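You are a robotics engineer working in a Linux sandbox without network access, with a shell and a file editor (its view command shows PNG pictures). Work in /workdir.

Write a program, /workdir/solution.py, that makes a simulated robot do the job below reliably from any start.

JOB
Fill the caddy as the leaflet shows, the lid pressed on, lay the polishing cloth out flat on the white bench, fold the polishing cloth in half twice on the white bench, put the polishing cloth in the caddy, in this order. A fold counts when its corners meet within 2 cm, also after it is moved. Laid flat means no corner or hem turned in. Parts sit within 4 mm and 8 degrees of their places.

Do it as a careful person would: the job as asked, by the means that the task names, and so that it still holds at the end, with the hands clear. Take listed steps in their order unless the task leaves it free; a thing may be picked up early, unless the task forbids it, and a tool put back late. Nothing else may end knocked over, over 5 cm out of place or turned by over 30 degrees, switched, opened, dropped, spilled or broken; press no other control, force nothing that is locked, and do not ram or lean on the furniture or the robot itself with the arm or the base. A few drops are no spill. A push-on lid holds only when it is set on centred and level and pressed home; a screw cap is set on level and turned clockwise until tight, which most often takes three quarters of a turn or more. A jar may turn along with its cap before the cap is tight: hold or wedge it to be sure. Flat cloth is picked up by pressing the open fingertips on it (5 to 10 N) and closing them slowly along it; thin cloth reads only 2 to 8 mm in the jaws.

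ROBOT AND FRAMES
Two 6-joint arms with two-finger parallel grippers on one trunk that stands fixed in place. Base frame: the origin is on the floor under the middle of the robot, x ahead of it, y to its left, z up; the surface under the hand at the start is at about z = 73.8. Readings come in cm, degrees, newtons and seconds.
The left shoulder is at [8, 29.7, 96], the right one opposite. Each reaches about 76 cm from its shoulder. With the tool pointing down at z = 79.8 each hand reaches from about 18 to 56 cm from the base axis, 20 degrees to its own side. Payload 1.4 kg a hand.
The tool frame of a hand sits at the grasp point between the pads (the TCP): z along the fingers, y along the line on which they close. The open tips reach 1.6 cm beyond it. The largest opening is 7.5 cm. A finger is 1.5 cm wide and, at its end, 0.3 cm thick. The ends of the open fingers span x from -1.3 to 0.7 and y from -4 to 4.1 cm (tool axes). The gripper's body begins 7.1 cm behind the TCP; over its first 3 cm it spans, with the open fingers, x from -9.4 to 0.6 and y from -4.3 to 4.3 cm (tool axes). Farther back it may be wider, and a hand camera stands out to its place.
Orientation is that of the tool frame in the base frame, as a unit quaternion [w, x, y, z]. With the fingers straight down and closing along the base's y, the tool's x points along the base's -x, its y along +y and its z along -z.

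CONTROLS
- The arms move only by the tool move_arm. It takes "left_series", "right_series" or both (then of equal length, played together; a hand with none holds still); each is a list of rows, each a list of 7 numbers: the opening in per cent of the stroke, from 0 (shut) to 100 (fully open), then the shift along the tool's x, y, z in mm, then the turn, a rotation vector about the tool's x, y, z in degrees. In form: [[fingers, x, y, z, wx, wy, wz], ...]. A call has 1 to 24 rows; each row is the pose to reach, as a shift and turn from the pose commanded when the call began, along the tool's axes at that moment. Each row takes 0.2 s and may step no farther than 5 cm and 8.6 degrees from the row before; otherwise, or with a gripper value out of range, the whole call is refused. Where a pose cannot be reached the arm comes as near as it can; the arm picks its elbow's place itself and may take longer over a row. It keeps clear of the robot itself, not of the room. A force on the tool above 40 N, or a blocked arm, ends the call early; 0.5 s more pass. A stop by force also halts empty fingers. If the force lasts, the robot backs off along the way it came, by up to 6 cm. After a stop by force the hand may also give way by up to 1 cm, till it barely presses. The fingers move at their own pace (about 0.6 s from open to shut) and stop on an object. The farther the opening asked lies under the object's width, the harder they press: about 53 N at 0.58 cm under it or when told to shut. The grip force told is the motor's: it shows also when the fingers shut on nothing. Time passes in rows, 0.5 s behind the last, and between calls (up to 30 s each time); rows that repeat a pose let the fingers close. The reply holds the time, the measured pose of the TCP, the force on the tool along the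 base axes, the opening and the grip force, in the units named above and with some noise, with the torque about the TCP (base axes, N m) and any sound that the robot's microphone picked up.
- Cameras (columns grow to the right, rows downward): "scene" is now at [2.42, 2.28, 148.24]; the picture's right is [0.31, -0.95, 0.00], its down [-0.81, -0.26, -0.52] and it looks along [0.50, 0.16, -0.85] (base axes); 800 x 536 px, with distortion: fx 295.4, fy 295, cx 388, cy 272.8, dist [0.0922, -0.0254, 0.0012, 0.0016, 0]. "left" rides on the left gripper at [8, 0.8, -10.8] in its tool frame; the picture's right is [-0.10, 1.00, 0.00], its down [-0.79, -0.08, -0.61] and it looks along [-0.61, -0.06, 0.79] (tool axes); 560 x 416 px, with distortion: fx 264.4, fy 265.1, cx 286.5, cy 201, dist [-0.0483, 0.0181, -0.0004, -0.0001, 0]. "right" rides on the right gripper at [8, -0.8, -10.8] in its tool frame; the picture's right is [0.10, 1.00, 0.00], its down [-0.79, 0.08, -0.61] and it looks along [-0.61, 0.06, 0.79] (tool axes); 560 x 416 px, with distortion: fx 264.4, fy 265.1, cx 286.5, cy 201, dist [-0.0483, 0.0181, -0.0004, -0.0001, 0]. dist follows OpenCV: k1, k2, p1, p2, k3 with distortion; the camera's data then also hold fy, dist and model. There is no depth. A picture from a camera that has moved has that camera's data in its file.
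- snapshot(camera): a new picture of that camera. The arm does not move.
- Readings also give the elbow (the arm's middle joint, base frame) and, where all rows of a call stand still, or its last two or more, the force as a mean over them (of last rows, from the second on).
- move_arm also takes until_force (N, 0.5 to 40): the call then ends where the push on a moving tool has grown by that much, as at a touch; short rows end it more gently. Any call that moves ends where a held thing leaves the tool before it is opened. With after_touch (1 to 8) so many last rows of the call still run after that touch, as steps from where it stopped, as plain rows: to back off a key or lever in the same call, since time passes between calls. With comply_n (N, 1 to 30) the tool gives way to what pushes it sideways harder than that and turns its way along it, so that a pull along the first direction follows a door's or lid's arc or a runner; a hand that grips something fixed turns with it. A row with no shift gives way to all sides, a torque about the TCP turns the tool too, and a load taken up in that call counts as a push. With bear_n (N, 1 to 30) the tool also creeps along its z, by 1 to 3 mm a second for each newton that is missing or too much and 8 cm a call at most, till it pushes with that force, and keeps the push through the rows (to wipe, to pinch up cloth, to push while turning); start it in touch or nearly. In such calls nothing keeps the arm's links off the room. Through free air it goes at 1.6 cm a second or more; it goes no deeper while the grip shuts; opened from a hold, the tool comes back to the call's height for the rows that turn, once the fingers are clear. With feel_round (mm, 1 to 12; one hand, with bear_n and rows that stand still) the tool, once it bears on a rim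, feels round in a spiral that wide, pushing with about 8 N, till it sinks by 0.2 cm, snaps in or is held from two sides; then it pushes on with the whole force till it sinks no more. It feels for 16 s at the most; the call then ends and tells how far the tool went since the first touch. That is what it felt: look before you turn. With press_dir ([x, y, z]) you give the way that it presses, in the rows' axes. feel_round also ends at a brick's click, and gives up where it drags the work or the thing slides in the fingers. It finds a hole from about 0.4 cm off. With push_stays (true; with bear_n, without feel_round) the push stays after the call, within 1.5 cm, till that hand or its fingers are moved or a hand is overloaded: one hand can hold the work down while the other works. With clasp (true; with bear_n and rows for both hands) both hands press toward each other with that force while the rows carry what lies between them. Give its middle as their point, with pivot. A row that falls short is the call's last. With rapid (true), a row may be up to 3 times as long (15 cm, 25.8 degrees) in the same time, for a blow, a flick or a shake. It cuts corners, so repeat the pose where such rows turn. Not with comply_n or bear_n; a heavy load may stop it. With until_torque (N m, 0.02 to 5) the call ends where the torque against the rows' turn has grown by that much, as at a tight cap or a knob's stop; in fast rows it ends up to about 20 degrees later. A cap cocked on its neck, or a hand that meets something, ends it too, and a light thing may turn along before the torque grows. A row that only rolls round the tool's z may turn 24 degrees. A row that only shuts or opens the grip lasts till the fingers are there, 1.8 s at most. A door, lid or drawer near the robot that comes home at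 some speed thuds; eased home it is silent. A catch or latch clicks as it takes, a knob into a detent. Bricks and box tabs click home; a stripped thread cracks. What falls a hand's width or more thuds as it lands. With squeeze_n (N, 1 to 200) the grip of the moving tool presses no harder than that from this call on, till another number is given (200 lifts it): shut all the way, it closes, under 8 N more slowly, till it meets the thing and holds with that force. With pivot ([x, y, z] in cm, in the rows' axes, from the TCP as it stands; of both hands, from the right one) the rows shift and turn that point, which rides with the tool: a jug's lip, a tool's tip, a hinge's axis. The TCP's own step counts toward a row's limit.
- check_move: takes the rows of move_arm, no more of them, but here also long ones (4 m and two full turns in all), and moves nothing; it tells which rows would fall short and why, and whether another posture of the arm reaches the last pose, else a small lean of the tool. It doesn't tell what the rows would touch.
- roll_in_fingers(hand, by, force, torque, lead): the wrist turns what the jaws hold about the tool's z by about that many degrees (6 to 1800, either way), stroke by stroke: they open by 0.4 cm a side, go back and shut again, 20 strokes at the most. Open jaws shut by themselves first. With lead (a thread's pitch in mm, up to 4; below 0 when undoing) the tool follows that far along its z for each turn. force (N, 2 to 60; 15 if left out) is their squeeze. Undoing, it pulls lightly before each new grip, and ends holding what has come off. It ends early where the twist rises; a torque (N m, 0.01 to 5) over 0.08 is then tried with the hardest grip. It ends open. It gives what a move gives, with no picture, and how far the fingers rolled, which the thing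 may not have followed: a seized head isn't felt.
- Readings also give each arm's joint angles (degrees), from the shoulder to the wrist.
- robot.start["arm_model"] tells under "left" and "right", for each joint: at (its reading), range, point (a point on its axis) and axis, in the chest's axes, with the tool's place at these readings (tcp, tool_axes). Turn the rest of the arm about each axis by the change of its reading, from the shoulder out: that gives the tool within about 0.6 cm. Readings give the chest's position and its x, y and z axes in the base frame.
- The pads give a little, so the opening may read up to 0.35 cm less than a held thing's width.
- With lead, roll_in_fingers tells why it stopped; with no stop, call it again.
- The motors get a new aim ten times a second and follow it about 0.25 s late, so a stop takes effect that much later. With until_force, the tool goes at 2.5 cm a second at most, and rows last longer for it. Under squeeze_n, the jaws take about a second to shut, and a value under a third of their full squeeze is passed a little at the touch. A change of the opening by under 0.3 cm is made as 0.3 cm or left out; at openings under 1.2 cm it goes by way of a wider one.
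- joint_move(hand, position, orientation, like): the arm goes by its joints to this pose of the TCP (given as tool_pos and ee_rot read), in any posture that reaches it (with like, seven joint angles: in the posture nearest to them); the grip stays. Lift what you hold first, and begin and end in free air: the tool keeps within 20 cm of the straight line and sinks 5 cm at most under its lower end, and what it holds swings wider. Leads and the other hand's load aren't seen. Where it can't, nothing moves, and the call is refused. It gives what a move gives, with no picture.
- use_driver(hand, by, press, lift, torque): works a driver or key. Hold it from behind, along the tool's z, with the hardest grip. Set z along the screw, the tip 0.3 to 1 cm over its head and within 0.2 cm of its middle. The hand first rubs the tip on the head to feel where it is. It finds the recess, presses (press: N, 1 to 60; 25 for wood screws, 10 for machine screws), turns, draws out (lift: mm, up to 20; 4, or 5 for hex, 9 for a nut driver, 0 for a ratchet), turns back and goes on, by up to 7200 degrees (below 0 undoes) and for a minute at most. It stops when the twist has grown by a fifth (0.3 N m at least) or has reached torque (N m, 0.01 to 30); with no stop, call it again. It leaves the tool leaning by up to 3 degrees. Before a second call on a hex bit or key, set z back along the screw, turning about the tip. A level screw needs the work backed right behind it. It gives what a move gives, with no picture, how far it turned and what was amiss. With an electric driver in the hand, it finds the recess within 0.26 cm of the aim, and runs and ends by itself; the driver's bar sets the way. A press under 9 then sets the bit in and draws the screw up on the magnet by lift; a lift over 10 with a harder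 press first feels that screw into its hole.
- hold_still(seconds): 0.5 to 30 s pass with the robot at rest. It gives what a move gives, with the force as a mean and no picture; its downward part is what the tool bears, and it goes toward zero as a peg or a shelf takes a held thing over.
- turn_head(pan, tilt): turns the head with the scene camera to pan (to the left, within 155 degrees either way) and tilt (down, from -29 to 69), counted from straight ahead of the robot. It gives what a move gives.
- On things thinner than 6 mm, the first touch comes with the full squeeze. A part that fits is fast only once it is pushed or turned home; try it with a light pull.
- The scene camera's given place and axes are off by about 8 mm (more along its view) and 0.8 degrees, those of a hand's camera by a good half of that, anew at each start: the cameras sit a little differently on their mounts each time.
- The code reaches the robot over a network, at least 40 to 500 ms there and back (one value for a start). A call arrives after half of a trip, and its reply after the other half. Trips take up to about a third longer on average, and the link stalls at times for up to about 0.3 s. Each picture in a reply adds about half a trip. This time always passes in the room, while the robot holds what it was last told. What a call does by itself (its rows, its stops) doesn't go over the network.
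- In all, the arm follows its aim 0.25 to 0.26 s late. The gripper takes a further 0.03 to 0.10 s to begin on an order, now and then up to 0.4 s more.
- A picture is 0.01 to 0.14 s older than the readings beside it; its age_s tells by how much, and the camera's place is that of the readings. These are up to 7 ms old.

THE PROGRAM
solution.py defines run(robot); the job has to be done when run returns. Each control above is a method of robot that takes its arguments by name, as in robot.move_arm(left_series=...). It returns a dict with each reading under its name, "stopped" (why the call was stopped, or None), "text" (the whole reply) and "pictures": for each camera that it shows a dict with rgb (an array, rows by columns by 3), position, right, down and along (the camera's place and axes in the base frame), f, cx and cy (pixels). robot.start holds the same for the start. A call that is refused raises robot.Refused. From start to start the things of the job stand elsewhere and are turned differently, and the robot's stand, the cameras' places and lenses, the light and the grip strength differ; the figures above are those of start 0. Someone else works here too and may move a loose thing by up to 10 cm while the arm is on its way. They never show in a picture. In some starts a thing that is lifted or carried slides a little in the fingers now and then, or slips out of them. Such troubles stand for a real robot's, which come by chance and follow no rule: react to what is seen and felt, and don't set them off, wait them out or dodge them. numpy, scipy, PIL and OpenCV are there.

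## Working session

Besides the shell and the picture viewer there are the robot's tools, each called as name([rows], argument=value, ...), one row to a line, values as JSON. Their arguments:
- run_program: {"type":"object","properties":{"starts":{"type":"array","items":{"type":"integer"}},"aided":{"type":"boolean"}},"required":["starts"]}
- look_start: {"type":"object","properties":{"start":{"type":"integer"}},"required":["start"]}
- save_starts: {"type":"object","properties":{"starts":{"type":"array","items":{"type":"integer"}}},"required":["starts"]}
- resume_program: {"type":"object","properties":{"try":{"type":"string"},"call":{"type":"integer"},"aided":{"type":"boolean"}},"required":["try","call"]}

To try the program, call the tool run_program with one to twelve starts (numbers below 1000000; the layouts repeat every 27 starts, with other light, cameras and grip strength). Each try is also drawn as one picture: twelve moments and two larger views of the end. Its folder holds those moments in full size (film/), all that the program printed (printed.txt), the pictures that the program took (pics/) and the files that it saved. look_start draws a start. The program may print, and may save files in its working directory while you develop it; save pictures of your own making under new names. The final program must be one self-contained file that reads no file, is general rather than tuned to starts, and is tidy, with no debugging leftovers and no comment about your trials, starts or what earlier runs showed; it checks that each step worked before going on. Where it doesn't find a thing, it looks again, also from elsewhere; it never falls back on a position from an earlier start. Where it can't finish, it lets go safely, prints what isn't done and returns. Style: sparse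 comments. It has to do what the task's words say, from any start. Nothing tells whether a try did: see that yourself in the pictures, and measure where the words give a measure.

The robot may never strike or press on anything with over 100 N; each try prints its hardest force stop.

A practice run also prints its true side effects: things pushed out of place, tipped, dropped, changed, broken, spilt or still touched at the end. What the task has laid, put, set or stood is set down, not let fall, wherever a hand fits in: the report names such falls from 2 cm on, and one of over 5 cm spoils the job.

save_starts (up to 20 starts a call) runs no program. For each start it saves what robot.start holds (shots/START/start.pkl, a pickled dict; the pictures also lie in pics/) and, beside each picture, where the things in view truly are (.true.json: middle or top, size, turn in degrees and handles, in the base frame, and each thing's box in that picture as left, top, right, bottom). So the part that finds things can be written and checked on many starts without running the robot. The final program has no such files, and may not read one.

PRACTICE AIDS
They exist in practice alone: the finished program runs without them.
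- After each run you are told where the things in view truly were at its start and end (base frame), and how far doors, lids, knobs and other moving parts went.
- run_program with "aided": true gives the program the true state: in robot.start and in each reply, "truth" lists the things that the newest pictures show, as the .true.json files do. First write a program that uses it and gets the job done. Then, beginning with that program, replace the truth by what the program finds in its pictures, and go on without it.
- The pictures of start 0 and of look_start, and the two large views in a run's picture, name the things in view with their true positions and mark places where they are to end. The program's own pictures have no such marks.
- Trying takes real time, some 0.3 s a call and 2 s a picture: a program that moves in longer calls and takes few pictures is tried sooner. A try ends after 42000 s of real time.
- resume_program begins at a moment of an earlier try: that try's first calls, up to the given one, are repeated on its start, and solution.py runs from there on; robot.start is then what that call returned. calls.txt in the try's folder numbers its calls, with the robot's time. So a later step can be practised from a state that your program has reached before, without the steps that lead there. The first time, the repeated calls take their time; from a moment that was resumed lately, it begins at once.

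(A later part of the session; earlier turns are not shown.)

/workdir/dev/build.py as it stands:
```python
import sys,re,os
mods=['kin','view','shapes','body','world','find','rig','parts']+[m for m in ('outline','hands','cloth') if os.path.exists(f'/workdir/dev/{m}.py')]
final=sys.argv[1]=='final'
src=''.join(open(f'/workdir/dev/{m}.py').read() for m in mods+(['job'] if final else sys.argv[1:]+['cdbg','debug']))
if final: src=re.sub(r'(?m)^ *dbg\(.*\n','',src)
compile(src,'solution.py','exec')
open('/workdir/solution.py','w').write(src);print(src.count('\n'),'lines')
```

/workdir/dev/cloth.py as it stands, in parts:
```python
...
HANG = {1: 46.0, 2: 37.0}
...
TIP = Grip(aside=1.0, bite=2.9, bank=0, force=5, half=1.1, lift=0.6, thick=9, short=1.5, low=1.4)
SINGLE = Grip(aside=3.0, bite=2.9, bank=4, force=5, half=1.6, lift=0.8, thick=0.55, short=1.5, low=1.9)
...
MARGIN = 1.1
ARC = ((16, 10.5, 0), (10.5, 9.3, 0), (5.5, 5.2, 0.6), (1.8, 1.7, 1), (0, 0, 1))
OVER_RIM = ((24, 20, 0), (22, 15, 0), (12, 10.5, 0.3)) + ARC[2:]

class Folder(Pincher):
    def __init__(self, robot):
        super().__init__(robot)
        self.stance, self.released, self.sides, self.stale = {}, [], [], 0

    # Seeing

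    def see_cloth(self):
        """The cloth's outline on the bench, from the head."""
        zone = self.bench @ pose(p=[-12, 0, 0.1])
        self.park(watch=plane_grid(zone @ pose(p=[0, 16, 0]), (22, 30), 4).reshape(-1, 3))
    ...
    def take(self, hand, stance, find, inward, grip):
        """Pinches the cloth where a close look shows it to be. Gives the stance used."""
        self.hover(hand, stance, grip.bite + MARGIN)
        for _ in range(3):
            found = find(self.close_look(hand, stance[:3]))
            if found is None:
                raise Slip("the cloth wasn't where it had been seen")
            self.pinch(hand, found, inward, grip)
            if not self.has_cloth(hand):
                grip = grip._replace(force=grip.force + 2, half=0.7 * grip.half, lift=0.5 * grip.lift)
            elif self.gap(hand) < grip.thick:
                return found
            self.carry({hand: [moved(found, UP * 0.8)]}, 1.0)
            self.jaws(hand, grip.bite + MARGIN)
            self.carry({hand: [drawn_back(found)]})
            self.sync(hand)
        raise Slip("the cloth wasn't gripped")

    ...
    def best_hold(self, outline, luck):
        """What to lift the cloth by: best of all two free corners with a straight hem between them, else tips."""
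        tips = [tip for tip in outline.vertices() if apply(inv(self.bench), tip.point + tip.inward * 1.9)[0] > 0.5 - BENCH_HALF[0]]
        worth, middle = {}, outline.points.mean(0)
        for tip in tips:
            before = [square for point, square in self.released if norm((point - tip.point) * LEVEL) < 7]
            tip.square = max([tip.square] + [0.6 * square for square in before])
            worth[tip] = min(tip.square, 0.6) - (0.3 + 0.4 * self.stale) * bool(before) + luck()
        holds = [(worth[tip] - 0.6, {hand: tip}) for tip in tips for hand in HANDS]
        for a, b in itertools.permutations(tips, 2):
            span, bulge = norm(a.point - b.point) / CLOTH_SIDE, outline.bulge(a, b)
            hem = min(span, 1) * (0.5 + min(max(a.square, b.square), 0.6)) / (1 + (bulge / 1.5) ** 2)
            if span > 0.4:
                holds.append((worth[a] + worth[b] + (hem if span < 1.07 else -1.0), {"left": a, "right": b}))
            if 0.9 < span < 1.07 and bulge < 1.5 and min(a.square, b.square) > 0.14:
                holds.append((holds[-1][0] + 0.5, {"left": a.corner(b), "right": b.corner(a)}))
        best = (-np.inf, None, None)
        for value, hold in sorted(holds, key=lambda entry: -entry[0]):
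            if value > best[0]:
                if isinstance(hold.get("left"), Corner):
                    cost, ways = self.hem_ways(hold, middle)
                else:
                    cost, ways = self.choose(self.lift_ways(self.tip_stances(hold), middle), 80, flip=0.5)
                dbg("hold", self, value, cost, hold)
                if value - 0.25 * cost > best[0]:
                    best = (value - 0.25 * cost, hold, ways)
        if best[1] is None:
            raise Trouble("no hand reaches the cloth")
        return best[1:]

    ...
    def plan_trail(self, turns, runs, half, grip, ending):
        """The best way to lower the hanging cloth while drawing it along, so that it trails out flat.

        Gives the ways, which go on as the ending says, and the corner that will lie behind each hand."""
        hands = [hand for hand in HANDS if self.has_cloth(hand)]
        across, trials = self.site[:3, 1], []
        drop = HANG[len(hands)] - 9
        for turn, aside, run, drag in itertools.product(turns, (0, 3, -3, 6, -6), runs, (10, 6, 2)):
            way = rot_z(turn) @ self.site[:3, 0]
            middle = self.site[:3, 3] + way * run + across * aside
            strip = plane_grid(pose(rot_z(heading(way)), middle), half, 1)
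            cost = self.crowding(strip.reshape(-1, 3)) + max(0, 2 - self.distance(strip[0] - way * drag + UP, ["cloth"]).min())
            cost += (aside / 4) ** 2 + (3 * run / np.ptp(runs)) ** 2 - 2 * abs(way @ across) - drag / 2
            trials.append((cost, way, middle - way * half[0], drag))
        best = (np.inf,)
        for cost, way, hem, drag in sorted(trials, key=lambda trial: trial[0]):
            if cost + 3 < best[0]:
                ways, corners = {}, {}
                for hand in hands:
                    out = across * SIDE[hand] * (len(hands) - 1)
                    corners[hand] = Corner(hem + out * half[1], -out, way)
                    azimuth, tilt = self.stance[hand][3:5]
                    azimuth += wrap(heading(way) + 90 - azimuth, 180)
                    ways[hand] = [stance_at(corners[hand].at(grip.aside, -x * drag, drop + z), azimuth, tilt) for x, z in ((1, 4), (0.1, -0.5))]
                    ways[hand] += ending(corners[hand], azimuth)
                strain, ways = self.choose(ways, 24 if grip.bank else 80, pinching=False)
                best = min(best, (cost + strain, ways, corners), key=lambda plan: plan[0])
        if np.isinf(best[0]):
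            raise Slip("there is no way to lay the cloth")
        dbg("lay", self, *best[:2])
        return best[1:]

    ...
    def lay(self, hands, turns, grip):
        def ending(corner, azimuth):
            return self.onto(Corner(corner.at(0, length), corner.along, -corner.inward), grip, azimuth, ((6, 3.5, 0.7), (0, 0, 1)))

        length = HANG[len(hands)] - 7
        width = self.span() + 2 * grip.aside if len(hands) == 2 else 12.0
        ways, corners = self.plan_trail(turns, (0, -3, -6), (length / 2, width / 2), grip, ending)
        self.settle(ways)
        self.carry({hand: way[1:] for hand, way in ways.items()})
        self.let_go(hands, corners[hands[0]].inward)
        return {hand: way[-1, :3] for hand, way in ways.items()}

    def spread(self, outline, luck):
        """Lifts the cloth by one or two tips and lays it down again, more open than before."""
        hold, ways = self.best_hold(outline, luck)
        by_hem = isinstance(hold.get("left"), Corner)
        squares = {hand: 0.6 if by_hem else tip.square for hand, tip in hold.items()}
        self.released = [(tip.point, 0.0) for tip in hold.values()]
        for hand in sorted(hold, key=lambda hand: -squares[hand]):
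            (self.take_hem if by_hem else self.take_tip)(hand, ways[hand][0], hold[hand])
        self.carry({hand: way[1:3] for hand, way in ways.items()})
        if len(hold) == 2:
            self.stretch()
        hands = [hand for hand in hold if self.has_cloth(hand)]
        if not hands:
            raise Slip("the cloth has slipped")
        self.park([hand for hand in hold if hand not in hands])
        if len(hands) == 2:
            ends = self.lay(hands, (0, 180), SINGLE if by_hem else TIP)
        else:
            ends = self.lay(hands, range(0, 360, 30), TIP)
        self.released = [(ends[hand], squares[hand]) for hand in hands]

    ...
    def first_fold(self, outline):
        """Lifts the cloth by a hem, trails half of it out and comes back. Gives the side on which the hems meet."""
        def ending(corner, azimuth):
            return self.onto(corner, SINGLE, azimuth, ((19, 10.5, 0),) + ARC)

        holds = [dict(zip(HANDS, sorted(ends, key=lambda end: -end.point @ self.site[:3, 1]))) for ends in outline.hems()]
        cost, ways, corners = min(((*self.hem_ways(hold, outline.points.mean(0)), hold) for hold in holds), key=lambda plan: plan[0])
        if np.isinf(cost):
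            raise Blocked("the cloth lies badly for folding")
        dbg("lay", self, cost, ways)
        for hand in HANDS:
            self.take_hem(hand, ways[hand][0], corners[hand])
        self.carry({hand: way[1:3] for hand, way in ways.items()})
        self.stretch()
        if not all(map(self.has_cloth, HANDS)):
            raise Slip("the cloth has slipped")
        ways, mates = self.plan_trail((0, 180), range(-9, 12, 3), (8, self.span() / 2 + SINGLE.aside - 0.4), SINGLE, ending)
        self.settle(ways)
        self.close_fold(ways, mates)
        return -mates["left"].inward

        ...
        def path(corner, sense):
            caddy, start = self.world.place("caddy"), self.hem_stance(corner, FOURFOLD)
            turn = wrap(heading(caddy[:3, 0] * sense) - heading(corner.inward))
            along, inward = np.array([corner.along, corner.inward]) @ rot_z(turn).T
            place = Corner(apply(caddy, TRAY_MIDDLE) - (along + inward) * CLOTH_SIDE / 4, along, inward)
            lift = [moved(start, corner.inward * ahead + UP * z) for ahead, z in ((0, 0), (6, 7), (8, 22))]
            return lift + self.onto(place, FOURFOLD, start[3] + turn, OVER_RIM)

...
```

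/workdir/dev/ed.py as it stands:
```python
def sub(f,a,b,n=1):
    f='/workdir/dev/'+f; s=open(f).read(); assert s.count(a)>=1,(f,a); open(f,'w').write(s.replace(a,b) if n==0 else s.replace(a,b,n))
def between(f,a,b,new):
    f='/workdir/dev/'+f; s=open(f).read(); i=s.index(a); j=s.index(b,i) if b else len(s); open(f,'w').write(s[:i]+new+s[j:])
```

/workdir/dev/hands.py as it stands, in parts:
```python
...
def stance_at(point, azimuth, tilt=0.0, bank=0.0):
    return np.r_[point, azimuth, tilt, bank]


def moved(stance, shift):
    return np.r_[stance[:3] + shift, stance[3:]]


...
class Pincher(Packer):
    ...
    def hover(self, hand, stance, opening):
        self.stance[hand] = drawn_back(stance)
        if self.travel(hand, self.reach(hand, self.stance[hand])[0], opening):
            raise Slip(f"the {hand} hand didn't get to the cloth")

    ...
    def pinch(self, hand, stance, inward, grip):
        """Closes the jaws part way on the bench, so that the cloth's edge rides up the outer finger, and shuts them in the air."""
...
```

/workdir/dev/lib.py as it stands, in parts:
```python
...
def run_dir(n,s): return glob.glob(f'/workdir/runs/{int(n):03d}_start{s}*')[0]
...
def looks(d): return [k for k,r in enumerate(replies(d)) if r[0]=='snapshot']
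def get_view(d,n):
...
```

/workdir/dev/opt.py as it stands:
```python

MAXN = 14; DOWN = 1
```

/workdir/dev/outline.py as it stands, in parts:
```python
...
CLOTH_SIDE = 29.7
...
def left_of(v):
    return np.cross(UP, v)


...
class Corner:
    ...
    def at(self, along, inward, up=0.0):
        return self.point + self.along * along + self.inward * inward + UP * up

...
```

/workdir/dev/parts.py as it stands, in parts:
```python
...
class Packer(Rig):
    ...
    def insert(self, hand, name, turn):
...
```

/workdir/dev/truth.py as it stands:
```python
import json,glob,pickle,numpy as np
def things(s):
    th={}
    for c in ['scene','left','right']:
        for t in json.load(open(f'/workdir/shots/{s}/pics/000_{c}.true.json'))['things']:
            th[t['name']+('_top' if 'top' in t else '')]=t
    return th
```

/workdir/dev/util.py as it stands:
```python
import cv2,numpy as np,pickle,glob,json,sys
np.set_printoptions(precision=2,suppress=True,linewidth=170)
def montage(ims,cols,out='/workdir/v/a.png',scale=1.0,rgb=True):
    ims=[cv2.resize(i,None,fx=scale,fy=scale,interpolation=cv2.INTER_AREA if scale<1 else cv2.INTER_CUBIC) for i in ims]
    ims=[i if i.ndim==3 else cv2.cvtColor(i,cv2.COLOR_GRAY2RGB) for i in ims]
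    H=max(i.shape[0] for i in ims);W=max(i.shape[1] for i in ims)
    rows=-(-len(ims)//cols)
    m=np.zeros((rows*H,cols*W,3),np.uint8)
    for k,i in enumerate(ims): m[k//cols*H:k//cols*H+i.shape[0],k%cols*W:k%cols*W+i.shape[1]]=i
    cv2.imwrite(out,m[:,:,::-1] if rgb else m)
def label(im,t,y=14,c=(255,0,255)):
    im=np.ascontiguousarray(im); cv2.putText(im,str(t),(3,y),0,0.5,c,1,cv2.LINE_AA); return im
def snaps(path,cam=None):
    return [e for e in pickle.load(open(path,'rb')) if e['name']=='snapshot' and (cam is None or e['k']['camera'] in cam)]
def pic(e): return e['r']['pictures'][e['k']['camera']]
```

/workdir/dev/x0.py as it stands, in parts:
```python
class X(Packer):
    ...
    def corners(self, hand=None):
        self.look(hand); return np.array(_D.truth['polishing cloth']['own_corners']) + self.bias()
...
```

```bash
cd /workdir && cat dev/lg; cat dev/sh.py; cat dev/zo.py; cat dev/mkstate.py | cut -c1-200
```

```text
#!/bin/bash
# lg run start from to [exclude]
d=$(ls -d /workdir/runs/$(printf %03d $1)_start$2* | head -1)
awk -v a=$3 -v b=$4 '$1+0>=a&&$1+0<=b' $d/log.txt | grep -v "${5:-zzzz}" | cut -c1-${6:-130} | tr -s ' '
from lib import *
# sh.py cols scale run:start:call,call ...
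ims=[]
for a in sys.argv[3:]:
    n,s,c=a.split(':');d=run_dir(n,s)
    for k in c.split(','):
        if '-' in k and k[0].isdigit():
            lo,hi=map(int,k.split('-'));ks=[x for x in looks(d) if lo<=x<=hi]
        elif k.isdigit(): ks=[int(k)]
        else:
            ims+=[label(cv2.imread(f)[:,:,::-1],os.path.basename(f)[:-4]) for f in sorted(glob.glob(f'{d}/{k}*.jpg'))];continue
        for x in ks:
            im=get_view(d,x).rgb
            if im.shape[1]==800: im=im[20:436,120:680]
            ims.append(label(im,f'{s}:{x}'))
montage(ims,int(sys.argv[1]),scale=float(sys.argv[2]))
from lib import *
# zo.py cols scale half run:start:calls  (zoom round the fingertips)
ims=[];H=int(sys.argv[3])
for a in sys.argv[4:]:
    n,s,c=a.split(':');d=run_dir(n,s)
    ks=[int(os.path.basename(f)[1:4]) for f in sorted(glob.glob(d+'/p[0-9]*.jpg'))] if c=='p' else map(int,c.split(','))
    for k in ks:
        im=get_view(d,k).rgb[max(0,165-H):165+H,292-H:292+H];ims.append(label(cv2.resize(im,None,fx=float(sys.argv[2]),fy=float(sys.argv[2]),interpolation=cv2.INTER_CUBIC),f'{s}:{k}'))
montage(ims,int(sys.argv[1]),scale=1)
import sys,pickle,base64,zlib,glob,numpy as np
# mkstate run:start:stage ...  -> dev/state.py
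S=[]
for a in sys.argv[1:]:
    n,s,st=a.split(':');d=glob.glob(f'/workdir/runs/{int(n):03d}_start{s}*')[0]
    S.append(pickle.load(open(f'{d}/state_{st}.pkl','rb')))
open('/workdir/dev/state.py','w').write('''

import pickle, base64, zlib
_STATES = %r
def restore(cls, robot):
    rig = cls.__new__(cls); Arms.__init__(rig, robot); q = dict(rig.q)
    s = min(pickle.loads(zlib.decompress(base64.b64decode(_STATES))), key=lambda s: sum(norm(s['q'][h] - q[h]) for h in HANDS))
    w = World.__new__(World); w.__dict__.update(s.pop('world')); rig.__dict__.update(s); rig.world = w; rig.q = w.q = q
    rig.__dict__.setdefault('stance', {}); rig.__dict__.setdefault('released', [])
    if sum(norm(s['q'][h] - q[h]) for h in HANDS) > 0.3:
        for h in HANDS: rig.synced[h] = False; rig.grip[h] = rig.gap(h); rig.sync(h)
    return rig
''' % base64.b64encode(zlib.compress(pickle.dumps(S))))
```

```bash
cd /workdir && dev/lg 51 7 0 999 'follow\|route\| obs \|touch\|STAGE\| inf \|^ \| hold ' 170 | head -120
```

```text
3 760s CLOTH 0 area 0.26 flaw 11.60 open 0.27 
10 778s ! {'stopped': 'stopped in row 1 (left hand): the held thing left the tool; the commanded pose is now the measure
13 782s pinch left 1.1/7 0.78 [-44. 35. 0.]
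22 796s pinch right 1.1/3 0.34 [116. 35. 0.]
25 802s stretch 20.26 18.36
26 803s lay -4.52 l [ 2 18]>[38 31] roll -100>-79 tilt 24 bank 0 lean 1 r [-5 36]>[31 49] roll -16>21 tilt 46 bank 0 lean 0
37 836s CLOTH 0 area 0.32 flaw 12.55 open 0.31 
47 857s pinch left 1.1/2 0.00 [-24. 46. 0.]
59 872s pinch left 0.7/2 0.00 [-24. 46. 0.]
71 892s pinch left 0.6/0 0.00 [-24. 46. 0.]
74 896s SLIP the cloth wasn't gripped
76 900s CLOTH 0 area 0.34 flaw 12.51 open 0.32 
87 935s pinch left 1.0/1 0.31 [-62. 0. 0.]
89 941s lay -6.91 l [12 63]>[28 18] roll 37>-23 tilt 0 bank 0 lean 0
99 970s CLOTH 0 area 0.59 flaw 12.70 open 0.57 
102 979s corner None seen-true 
102 979s SLIP the cloth wasn't where it had been seen
105 986s CLOTH 0 area 0.59 flaw 12.70 open 0.57 
116 1008s pinch left 1.1/1 0.18 [-17. 0. 0.]
126 1024s pinch right 1.2/0 0.42 [83. 46. 0.]
130 1032s stretch 27.05 24.16
131 1033s lay -4.83 l [ 3 15]>[39 28] roll -107>-82 tilt 0 bank 0 lean 6 r [-6 38]>[30 52] roll 4>43 tilt 46 bank 0 lean 0
141 1065s CLOTH 0 area 0.81 flaw 4.11 open 0.80 
151 1087s pinch left 1.1/0 0.29 [-51. 12. 0.]
161 1111s pinch right 1.0/1 0.26 [109. 12. 0.]
165 1117s stretch 29.10 26.35
166 1118s lay -4.67 l [ 3 14]>[39 27] roll -110>-83 tilt 12 bank 0 lean 5 r [-6 39]>[30 52] roll 5>43 tilt 24 bank 0 lean 10
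176 1151s CLOTH 0 area 0.95 flaw 1.18 [-0.9 -0.7 -0.1 -1.5] 0.80 0.50 open 0.95 [0.1 0.1 0.6 1.2] 
178 1159s corner [-0.8 -1.8] seen-true [-1.1 -1.5 -0. ]
185 1168s pinch left 1.6/1 0.26 [ 73. -12. -0.]
187 1172s corner [ 0.4 -1.4] seen-true [ 0.2 -0.5 -0. ]
194 1182s pinch right 1.6/1 0.26 [73. 24. 0.]
198 1189s stretch 26.74 24.39
199 1190s lay 0.91 l [ 3 15]>[39 28] roll 52>78 tilt 0 bank 40 lean 46 r [-6 38]>[30 52] roll 5>43 tilt 24 bank 30 lean 36
209 1223s CLOTH 0 area 0.92 flaw 1.82 [-2.4 -1. -1.6 0. ] 0.70 0.50 open 0.91 [1.6 1.6 0.1 0.1] 
211 1229s corner [-0.6 -1.2] seen-true [-0.3 -2.8 -0. ]
219 1240s pinch left 1.5/3 1.35 [ 74. -12. -0.]
223 1244s corner [-0.7 -1.7] seen-true [-0.7 -2.8 -0. ]
230 1254s pinch left 1.5/1 0.47 [ 74. -12. -0.]
232 1258s corner [ 1.4 -0.5] seen-true [ 0.4 -1.9 -0. ]
237 1265s ! {'stopped': 'stopped in row 1 (right hand): the held thing left the tool; the commanded pose is now the measur
240 1268s pinch right 1.9/6 0.26 [74. 12. 0.]
243 1275s stretch 26.65 24.78
244 1276s lay 1.03 l [ 3 15]>[39 28] roll 52>77 tilt 0 bank 40 lean 46 r [-6 39]>[30 52] roll 5>43 tilt 12 bank 40 lean 53
255 1310s CLOTH 0 area 0.87 flaw 2.75 [-3.6 -0.3 -3.4 -0.6] 1.00 0.70 open 0.89 [0.5 0.1 1.3 1.4] 
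257 1317s corner [-1.1 -1.6] seen-true [-1.1 -1.7 -0. ]
265 1331s pinch left 1.6/0 1.17 [ 75. -12. -0.]
269 1334s corner [-1.3 -2. ] seen-true [-1.9 -1.6 -0. ]
276 1345s pinch left 1.4/1 0.26 [ 75. -12. -0.]
278 1348s corner [-0.5 -0.6] seen-true [ 0.2 -0.2 -0.3]
285 1358s pinch right 1.6/0 0.26 [75. 24. 0.]
289 1365s stretch 27.07 25.01
290 1366s lay 0.82 l [ 3 15]>[39 28] roll 52>77 tilt 0 bank 40 lean 46 r [-6 39]>[30 52] roll 5>43 tilt 35 bank 30 lean 28
300 1398s CLOTH 0 area 0.97 flaw 0.89 [-1.2 -0.4 0.2 -0.6] 1.10 0.90 open 0.96 [1.8 1.6 0.5 0.6] 
300 1398s lay 0.89 l [15 20]>[26 24] roll -115>-105 tilt 12 bank 0 lean 0 r [ 6 41]>[18 46] roll 16>32 tilt 24 bank 0 lean 0
303 1408s corner [ 0.1 -0.2] seen-true [ 0.3 -0.8 -0.4]
311 1423s pinch left 1.6/0 0.26 [-104. 12. 0.]
313 1426s corner [ 1.8 -0.7] seen-true [ 0.6 -0.4 -0.4]
320 1438s pinch right 1.5/1 0.26 [76. 24. 0.]
322 1443s stretch 24.72 22.71
323 1444s lay -3.85 l [ 9 18]>[20 22] roll -115>-107 tilt 12 bank 50 lean 0 r [ 1 40]>[12 44] roll 13>25 tilt 35 bank -40 lean 0
328 1459s corner [ 0.7 -0.5] seen-true [-0.6 -3. -0.1]
329 1459s corner [0. 1.] seen-true [ 0.7 -2.3 -0.1]
331 1461s corner [-0.1 0.4] seen-true [-0.9 -2.6 -0.1]
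332 1461s corner [-0.6 0.6] seen-true [ 0.3 -1.8 -0.1]
335 1464s DOWN l z 1.6 0.26 1[-2. 1.4 0.1] 2[-2.1 0.2 1. ] MEET [1.5 1.5] all 28.1
336 1464s DOWN r z 1.9 0.26 0[-3. -1.4 0.1] 3[-2.5 -2.7 0.7] MEET [1.5 1.5] all 28.1
339 1469s DOWN l z 12.2 3.98 1[-1.4 4.7 0.1] 2[-1.6 3.8 0.4] MEET [1.5 1. ] all 28.2
340 1469s DOWN r z 11.7 3.95 0[-2.9 2.3 0.1] 3[-2.5 0.8 0.3] MEET [1.5 1. ] all 28.2
344 1480s CLOTH 1 area 0.45 flaw 1.39 [-1.8 -0. -1. -0.8] 1.10 0.90 open 0.45 [0.1 0.1 0.4 0.3] MEET [1.5 1. ] all 28.2
344 1480s Traceback (most recent call last):
KeyError: 'enough'
```

```bash
cd /workdir && python dev/sh.py 4 0.9 '51:7:c'
```

```text
(no output)
```

View /workdir/v/a.png

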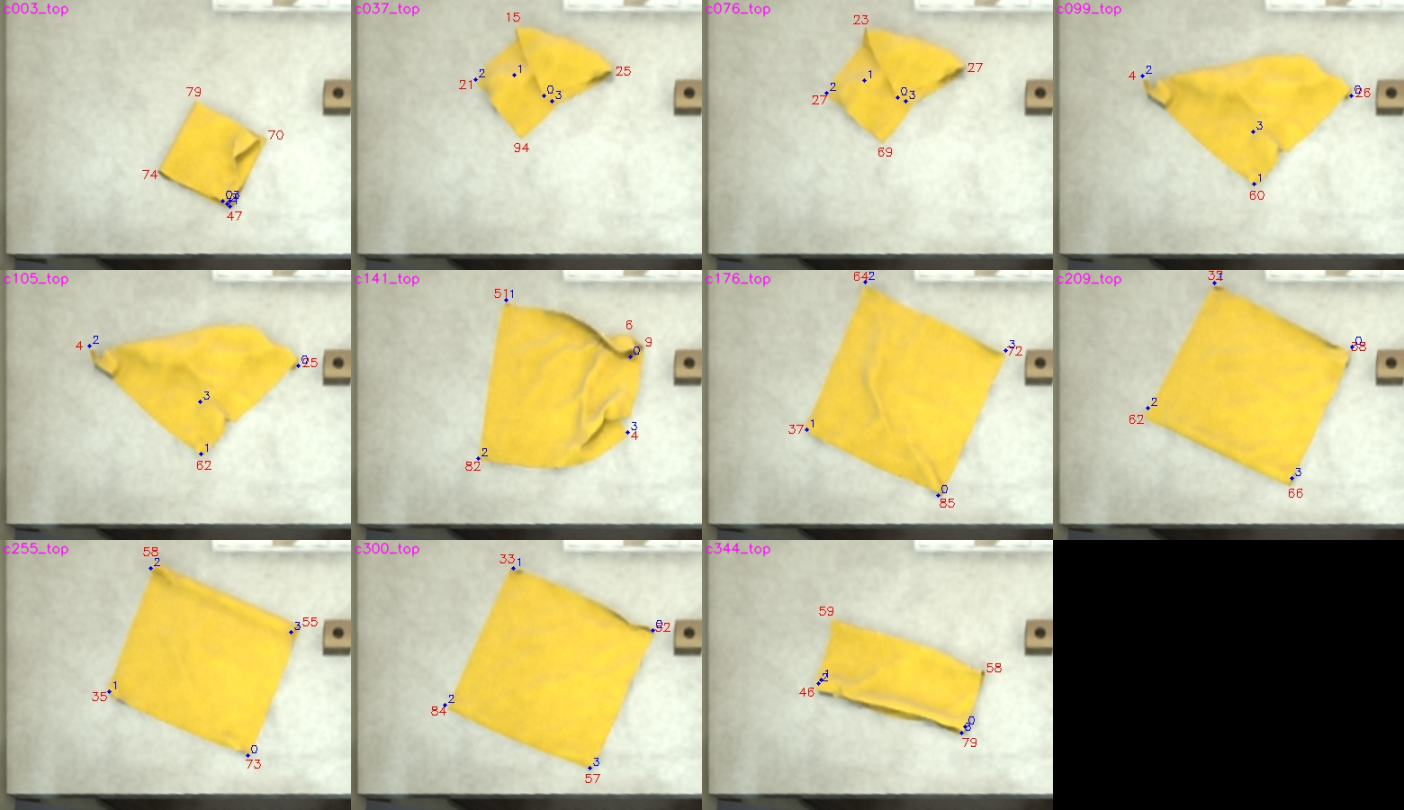

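```bash
cd /workdir && cat dev/lib.py | cut -c1-200; ls runs/051_start7 | head -30; ls runs/051_start7/film; python - <<'E'
import sys; sys.path.insert(0,'/workdir/dev')
from lib import *
d=run_dir(51,7); print(looks(d))
ims=[]
for k in (209,255,300,344):
    v=get_view(d,k); m=(v.rgb[...,0].astype(int)-v.rgb[...,2]>110)&(v.rgb[...,1]>150); ys,xs=np.nonzero(m); cx,cy=int(np.median(xs)),int(np.median(ys))
    ims.append(label(cv2.resize(v.rgb[cy-75:cy+65,cx-80:cx+80],None,fx=4,fy=4,interpolation=cv2.INTER_CUBIC),str(k)))
montage(ims,2,scale=1)
E
```

```text
import sys,time,os; sys.path.insert(0,'/workdir/dev')
from util import *
from truth import things
MODS=[m for m in ('kin','view','shapes','body','world','find','rig','parts','outline','hands','cloth','job') if os.path.exists(f'/workdir/dev/{m}.py')]
def dbg(*a,**k): pass
for m in MODS: exec(compile(open(f'/workdir/dev/{m}.py').read(),f'/workdir/dev/{m}.py','exec'))
NAMES={'tin':'beeswax tin','lid':'tin lid','brush':'round wax brush','flask':'small oil flask','cork':'cork block','stand':'brush stand','caddy':'caddy'}
def joints(st,h):
    a=st[h+'_joint angles'];s=SIDE[h]
    return np.array([-s*a[0],a[1],a[3],a[4],s*(a[5]-90),-s*a[6]])
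def mask_robot(v,st):
    B=inv(v.T);m=v.hull(apply(B,SHELF.corners+SHELF_AT),3)
    for h in HANDS:
        q=joints(st,h)
        for a,b,r in limbs(h,q): m|=v.hull(apply(B,np.vstack([a+BALL*(r+.7),b+BALL*(r+.7)])),3)
        for P in gripper_parts(7.5): m|=v.hull(apply(B@fk(h,q),P),5)
    v.clear=~m
def draw(v,shape,T,im,c=(255,0,255)):
    _,px,_=edge_pixels(v,shape,T)
    for p in np.round(px).astype(int): im[p[1],p[0]]=c
def run_dir(n,s): return glob.glob(f'/workdir/runs/{int(n):03d}_start{s}*')[0]
_R={}
def replies(d):
    if d not in _R: _R[d]=pickle.load(open(d+'/replies.pkl','rb'))
    return _R[d]
def looks(d): return [k for k,r in enumerate(replies(d)) if r[0]=='snapshot']
def get_view(d,n):
    name,k,r=replies(d)[n];cam=k['camera'];p=dict(r['pictures'][cam])
    F=[f for f in sorted(glob.glob(d+'/pics/*.png'),key=lambda f:int(os.path.basename(f).split('_')[0])) if not os.path.basename(f).startswith('000')]
    L=looks(d);p['rgb']=cv2.imread(F[L.index(n)-len(L)])[:,:,::-1].copy()
    v=View(p);v.hand=None if cam=='scene' else cam;i=v.info=r.get('view');v.n=n
    if i:
        v.T=i['T'];v.white=i['white'];v.clear=np.unpackbits(i['clear'])[:v.height*v.width].reshape(v.height,v.width)>0
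    t=r.get('truth');v.truth={x['name']+('_top' if 'top' in x else ''):x for x in ((t['things'] if isinstance(t,dict) else t) if t else [])}
    return v
c003_top.jpg
c037_top.jpg
c076_top.jpg
c099_top.jpg
c105_top.jpg
c141_top.jpg
c176_top.jpg
c209_top.jpg
c255_top.jpg
c300_top.jpg
c344_top.jpg
calls.txt
film
film.png
k102.jpg
k178.jpg
k187.jpg
k211.jpg
k223.jpg
k232.jpg
k257.jpg
k269.jpg
k278.jpg
k303.jpg
k313.jpg
k328.jpg
k329.jpg
k331.jpg
k332.jpg
log.txt
00_759s.png
01_760s.png
02_836s.png
03_900s.png
04_970s.png
05_1039s.png
06_1124s.png
07_1212s.png
08_1292s.png
09_1382s.png
10_1474s.png
11_1480s.png
[3, 5, 15, 37, 39, 51, 63, 76, 79, 99, 102, 105, 107, 118, 141, 144, 153, 176, 178, 187, 209, 211, 223, 232, 255, 257, 269, 278, 300, 303, 313, 328, 329, 331, 332, 335, 336, 339, 340, 344]
```

View /workdir/v/a.png

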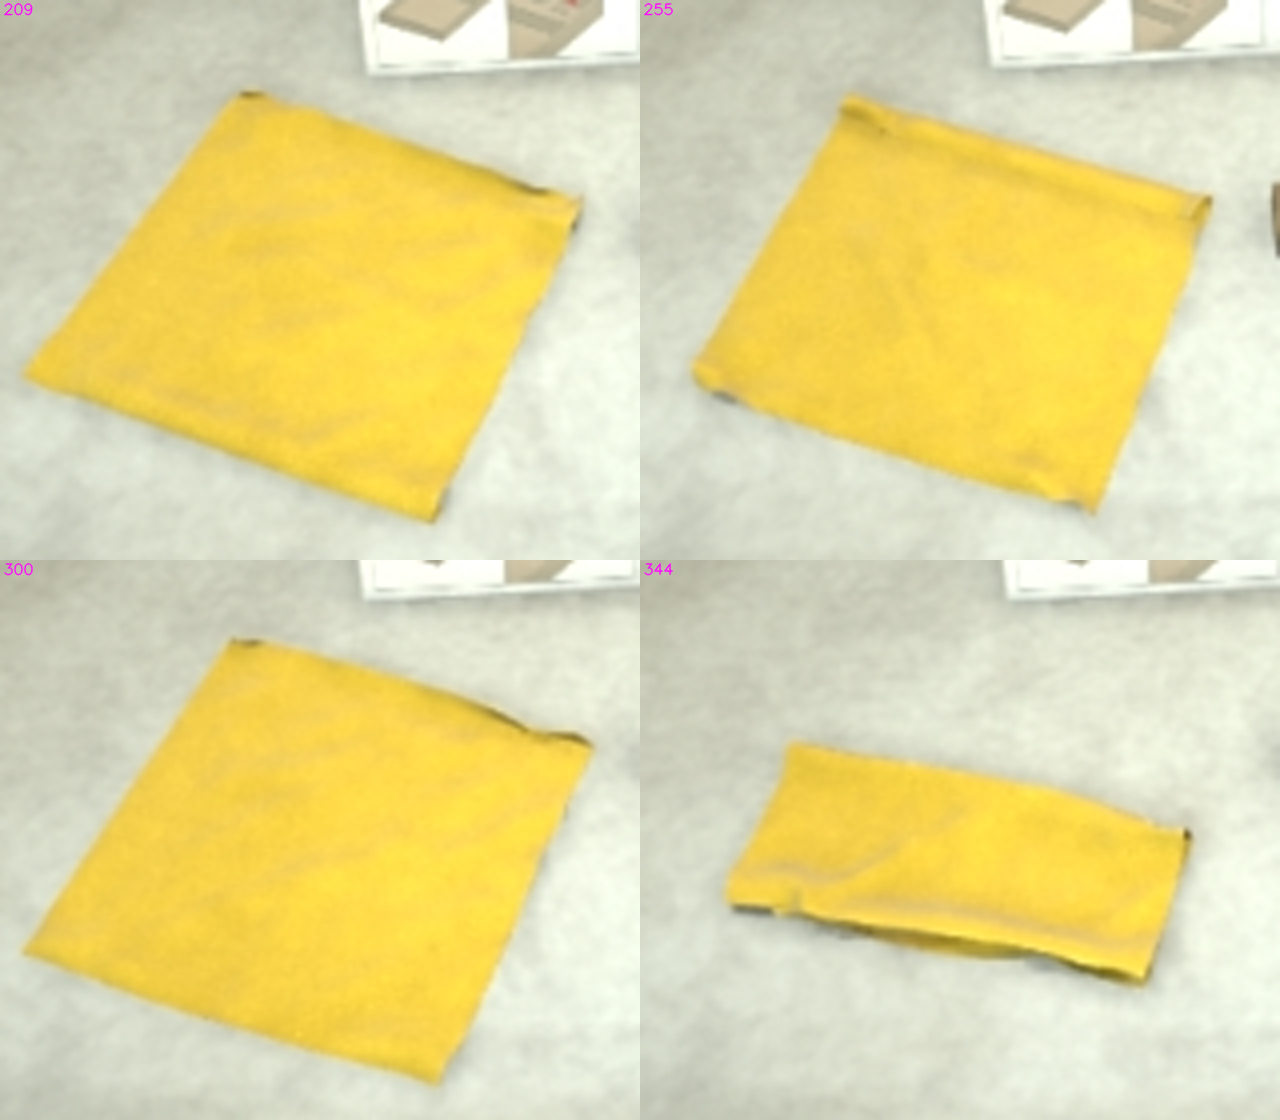

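```bash
cd /workdir/dev && python - <<'E'
from ed import *
f='cloth.py'
sub(f,'ARC = ((16, 10.5, 0), (10.5, 9.3, 0), (5.5, 5.2, 0.6), (1.8, 1.7, 1), (0, 0, 1))','ARC = ((16, 8, 0), (10.5, 7.7, 0), (5.5, 5, 0.6), (1.8, 1.7, 1), (0, 0, 1))')
sub(f,'''                grip = grip._replace(force=grip.force + 2, half=0.7 * grip.half, lift=0.5 * grip.lift)
''','''                grip = grip._replace(force=grip.force + 2, half=0.7 * grip.half, lift=0.5 * grip.lift)
                deeper += 0.6
''')
sub(f,'''        self.hover(hand, stance, grip.bite + MARGIN)
        for _ in range(3):
''','''        self.hover(hand, stance, grip.bite + MARGIN)
        deeper = 0.0
        for _ in range(3):
''')
sub(f,'self.pinch(hand, found, inward, grip)','self.pinch(hand, moved(found, inward * deeper), inward, grip)')
sub(f,'if 0.9 < span < 1.07 and bulge < 1.5 and min(a.square, b.square) > 0.14:','if 0.9 < span < 1.07 and bulge < 1.5 and min(a.square, b.square) > 0.14 and outline.area > 0.7 * CLOTH_SIDE ** 2:')
sub(f,'drop = HANG[len(hands)] - 9','drop = HANG[len(hands)] - 10')
sub(f,'ways[hand] = [stance_at(corners[hand].at(grip.aside, -x * drag, drop + z), azimuth, tilt) for x, z in ((1, 4), (0.1, -0.5))]',
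 'ways[hand] = [stance_at(corners[hand].at(grip.aside, x, drop + z), azimuth, tilt) for x, z in ((-drag, 2), (4, -2.7))]')
sub(f,'runs, (10, 6, 2)):','runs, (12, 8, 4)):')
sub(f,'self.plan_trail(turns, (0, -3, -6), (length / 2, width / 2), grip, ending)','self.plan_trail(turns, range(-6, 9, 3), (length / 2, width / 2), grip, ending)')
sub(f,'''        if len(hands) == 2:
            ends = self.lay(hands, (0, 180), SINGLE if by_hem else TIP)
        else:
            ends = self.lay(hands, range(0, 360, 30), TIP)
''','''        if len(hands) == 2 and by_hem:
            ends = self.lay(hands, [inward_turn(hold) + 180], SINGLE)
        else:
            ends = self.lay(hands, range(0, 360, 180 if len(hands) == 2 else 30), TIP)
''')
sub(f,'self.plan_trail((0, 180), range(-9, 12, 3),','self.plan_trail([inward_turn(corners)], range(-9, 12, 3),')
sub(f,'((19, 10.5, 0),) + ARC','((19, 8, 0),) + ARC')
sub(f,'''

class Folder(Pincher):''','''

def inward_turn(corners):
    """On which side of two held corners the cloth lay, seen from behind the hands: ahead (0) or behind (180)."""
    return 0 if left_of(corners["left"].along) @ corners["left"].inward > 0 else 180


class Folder(Pincher):''')
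E
cd /workdir && echo 'MAXN = 16; DOWN = 1' > dev/opt.py && sed -i '1i\\' dev/opt.py && python dev/build.py job opt
```

```text
2612 lines
```

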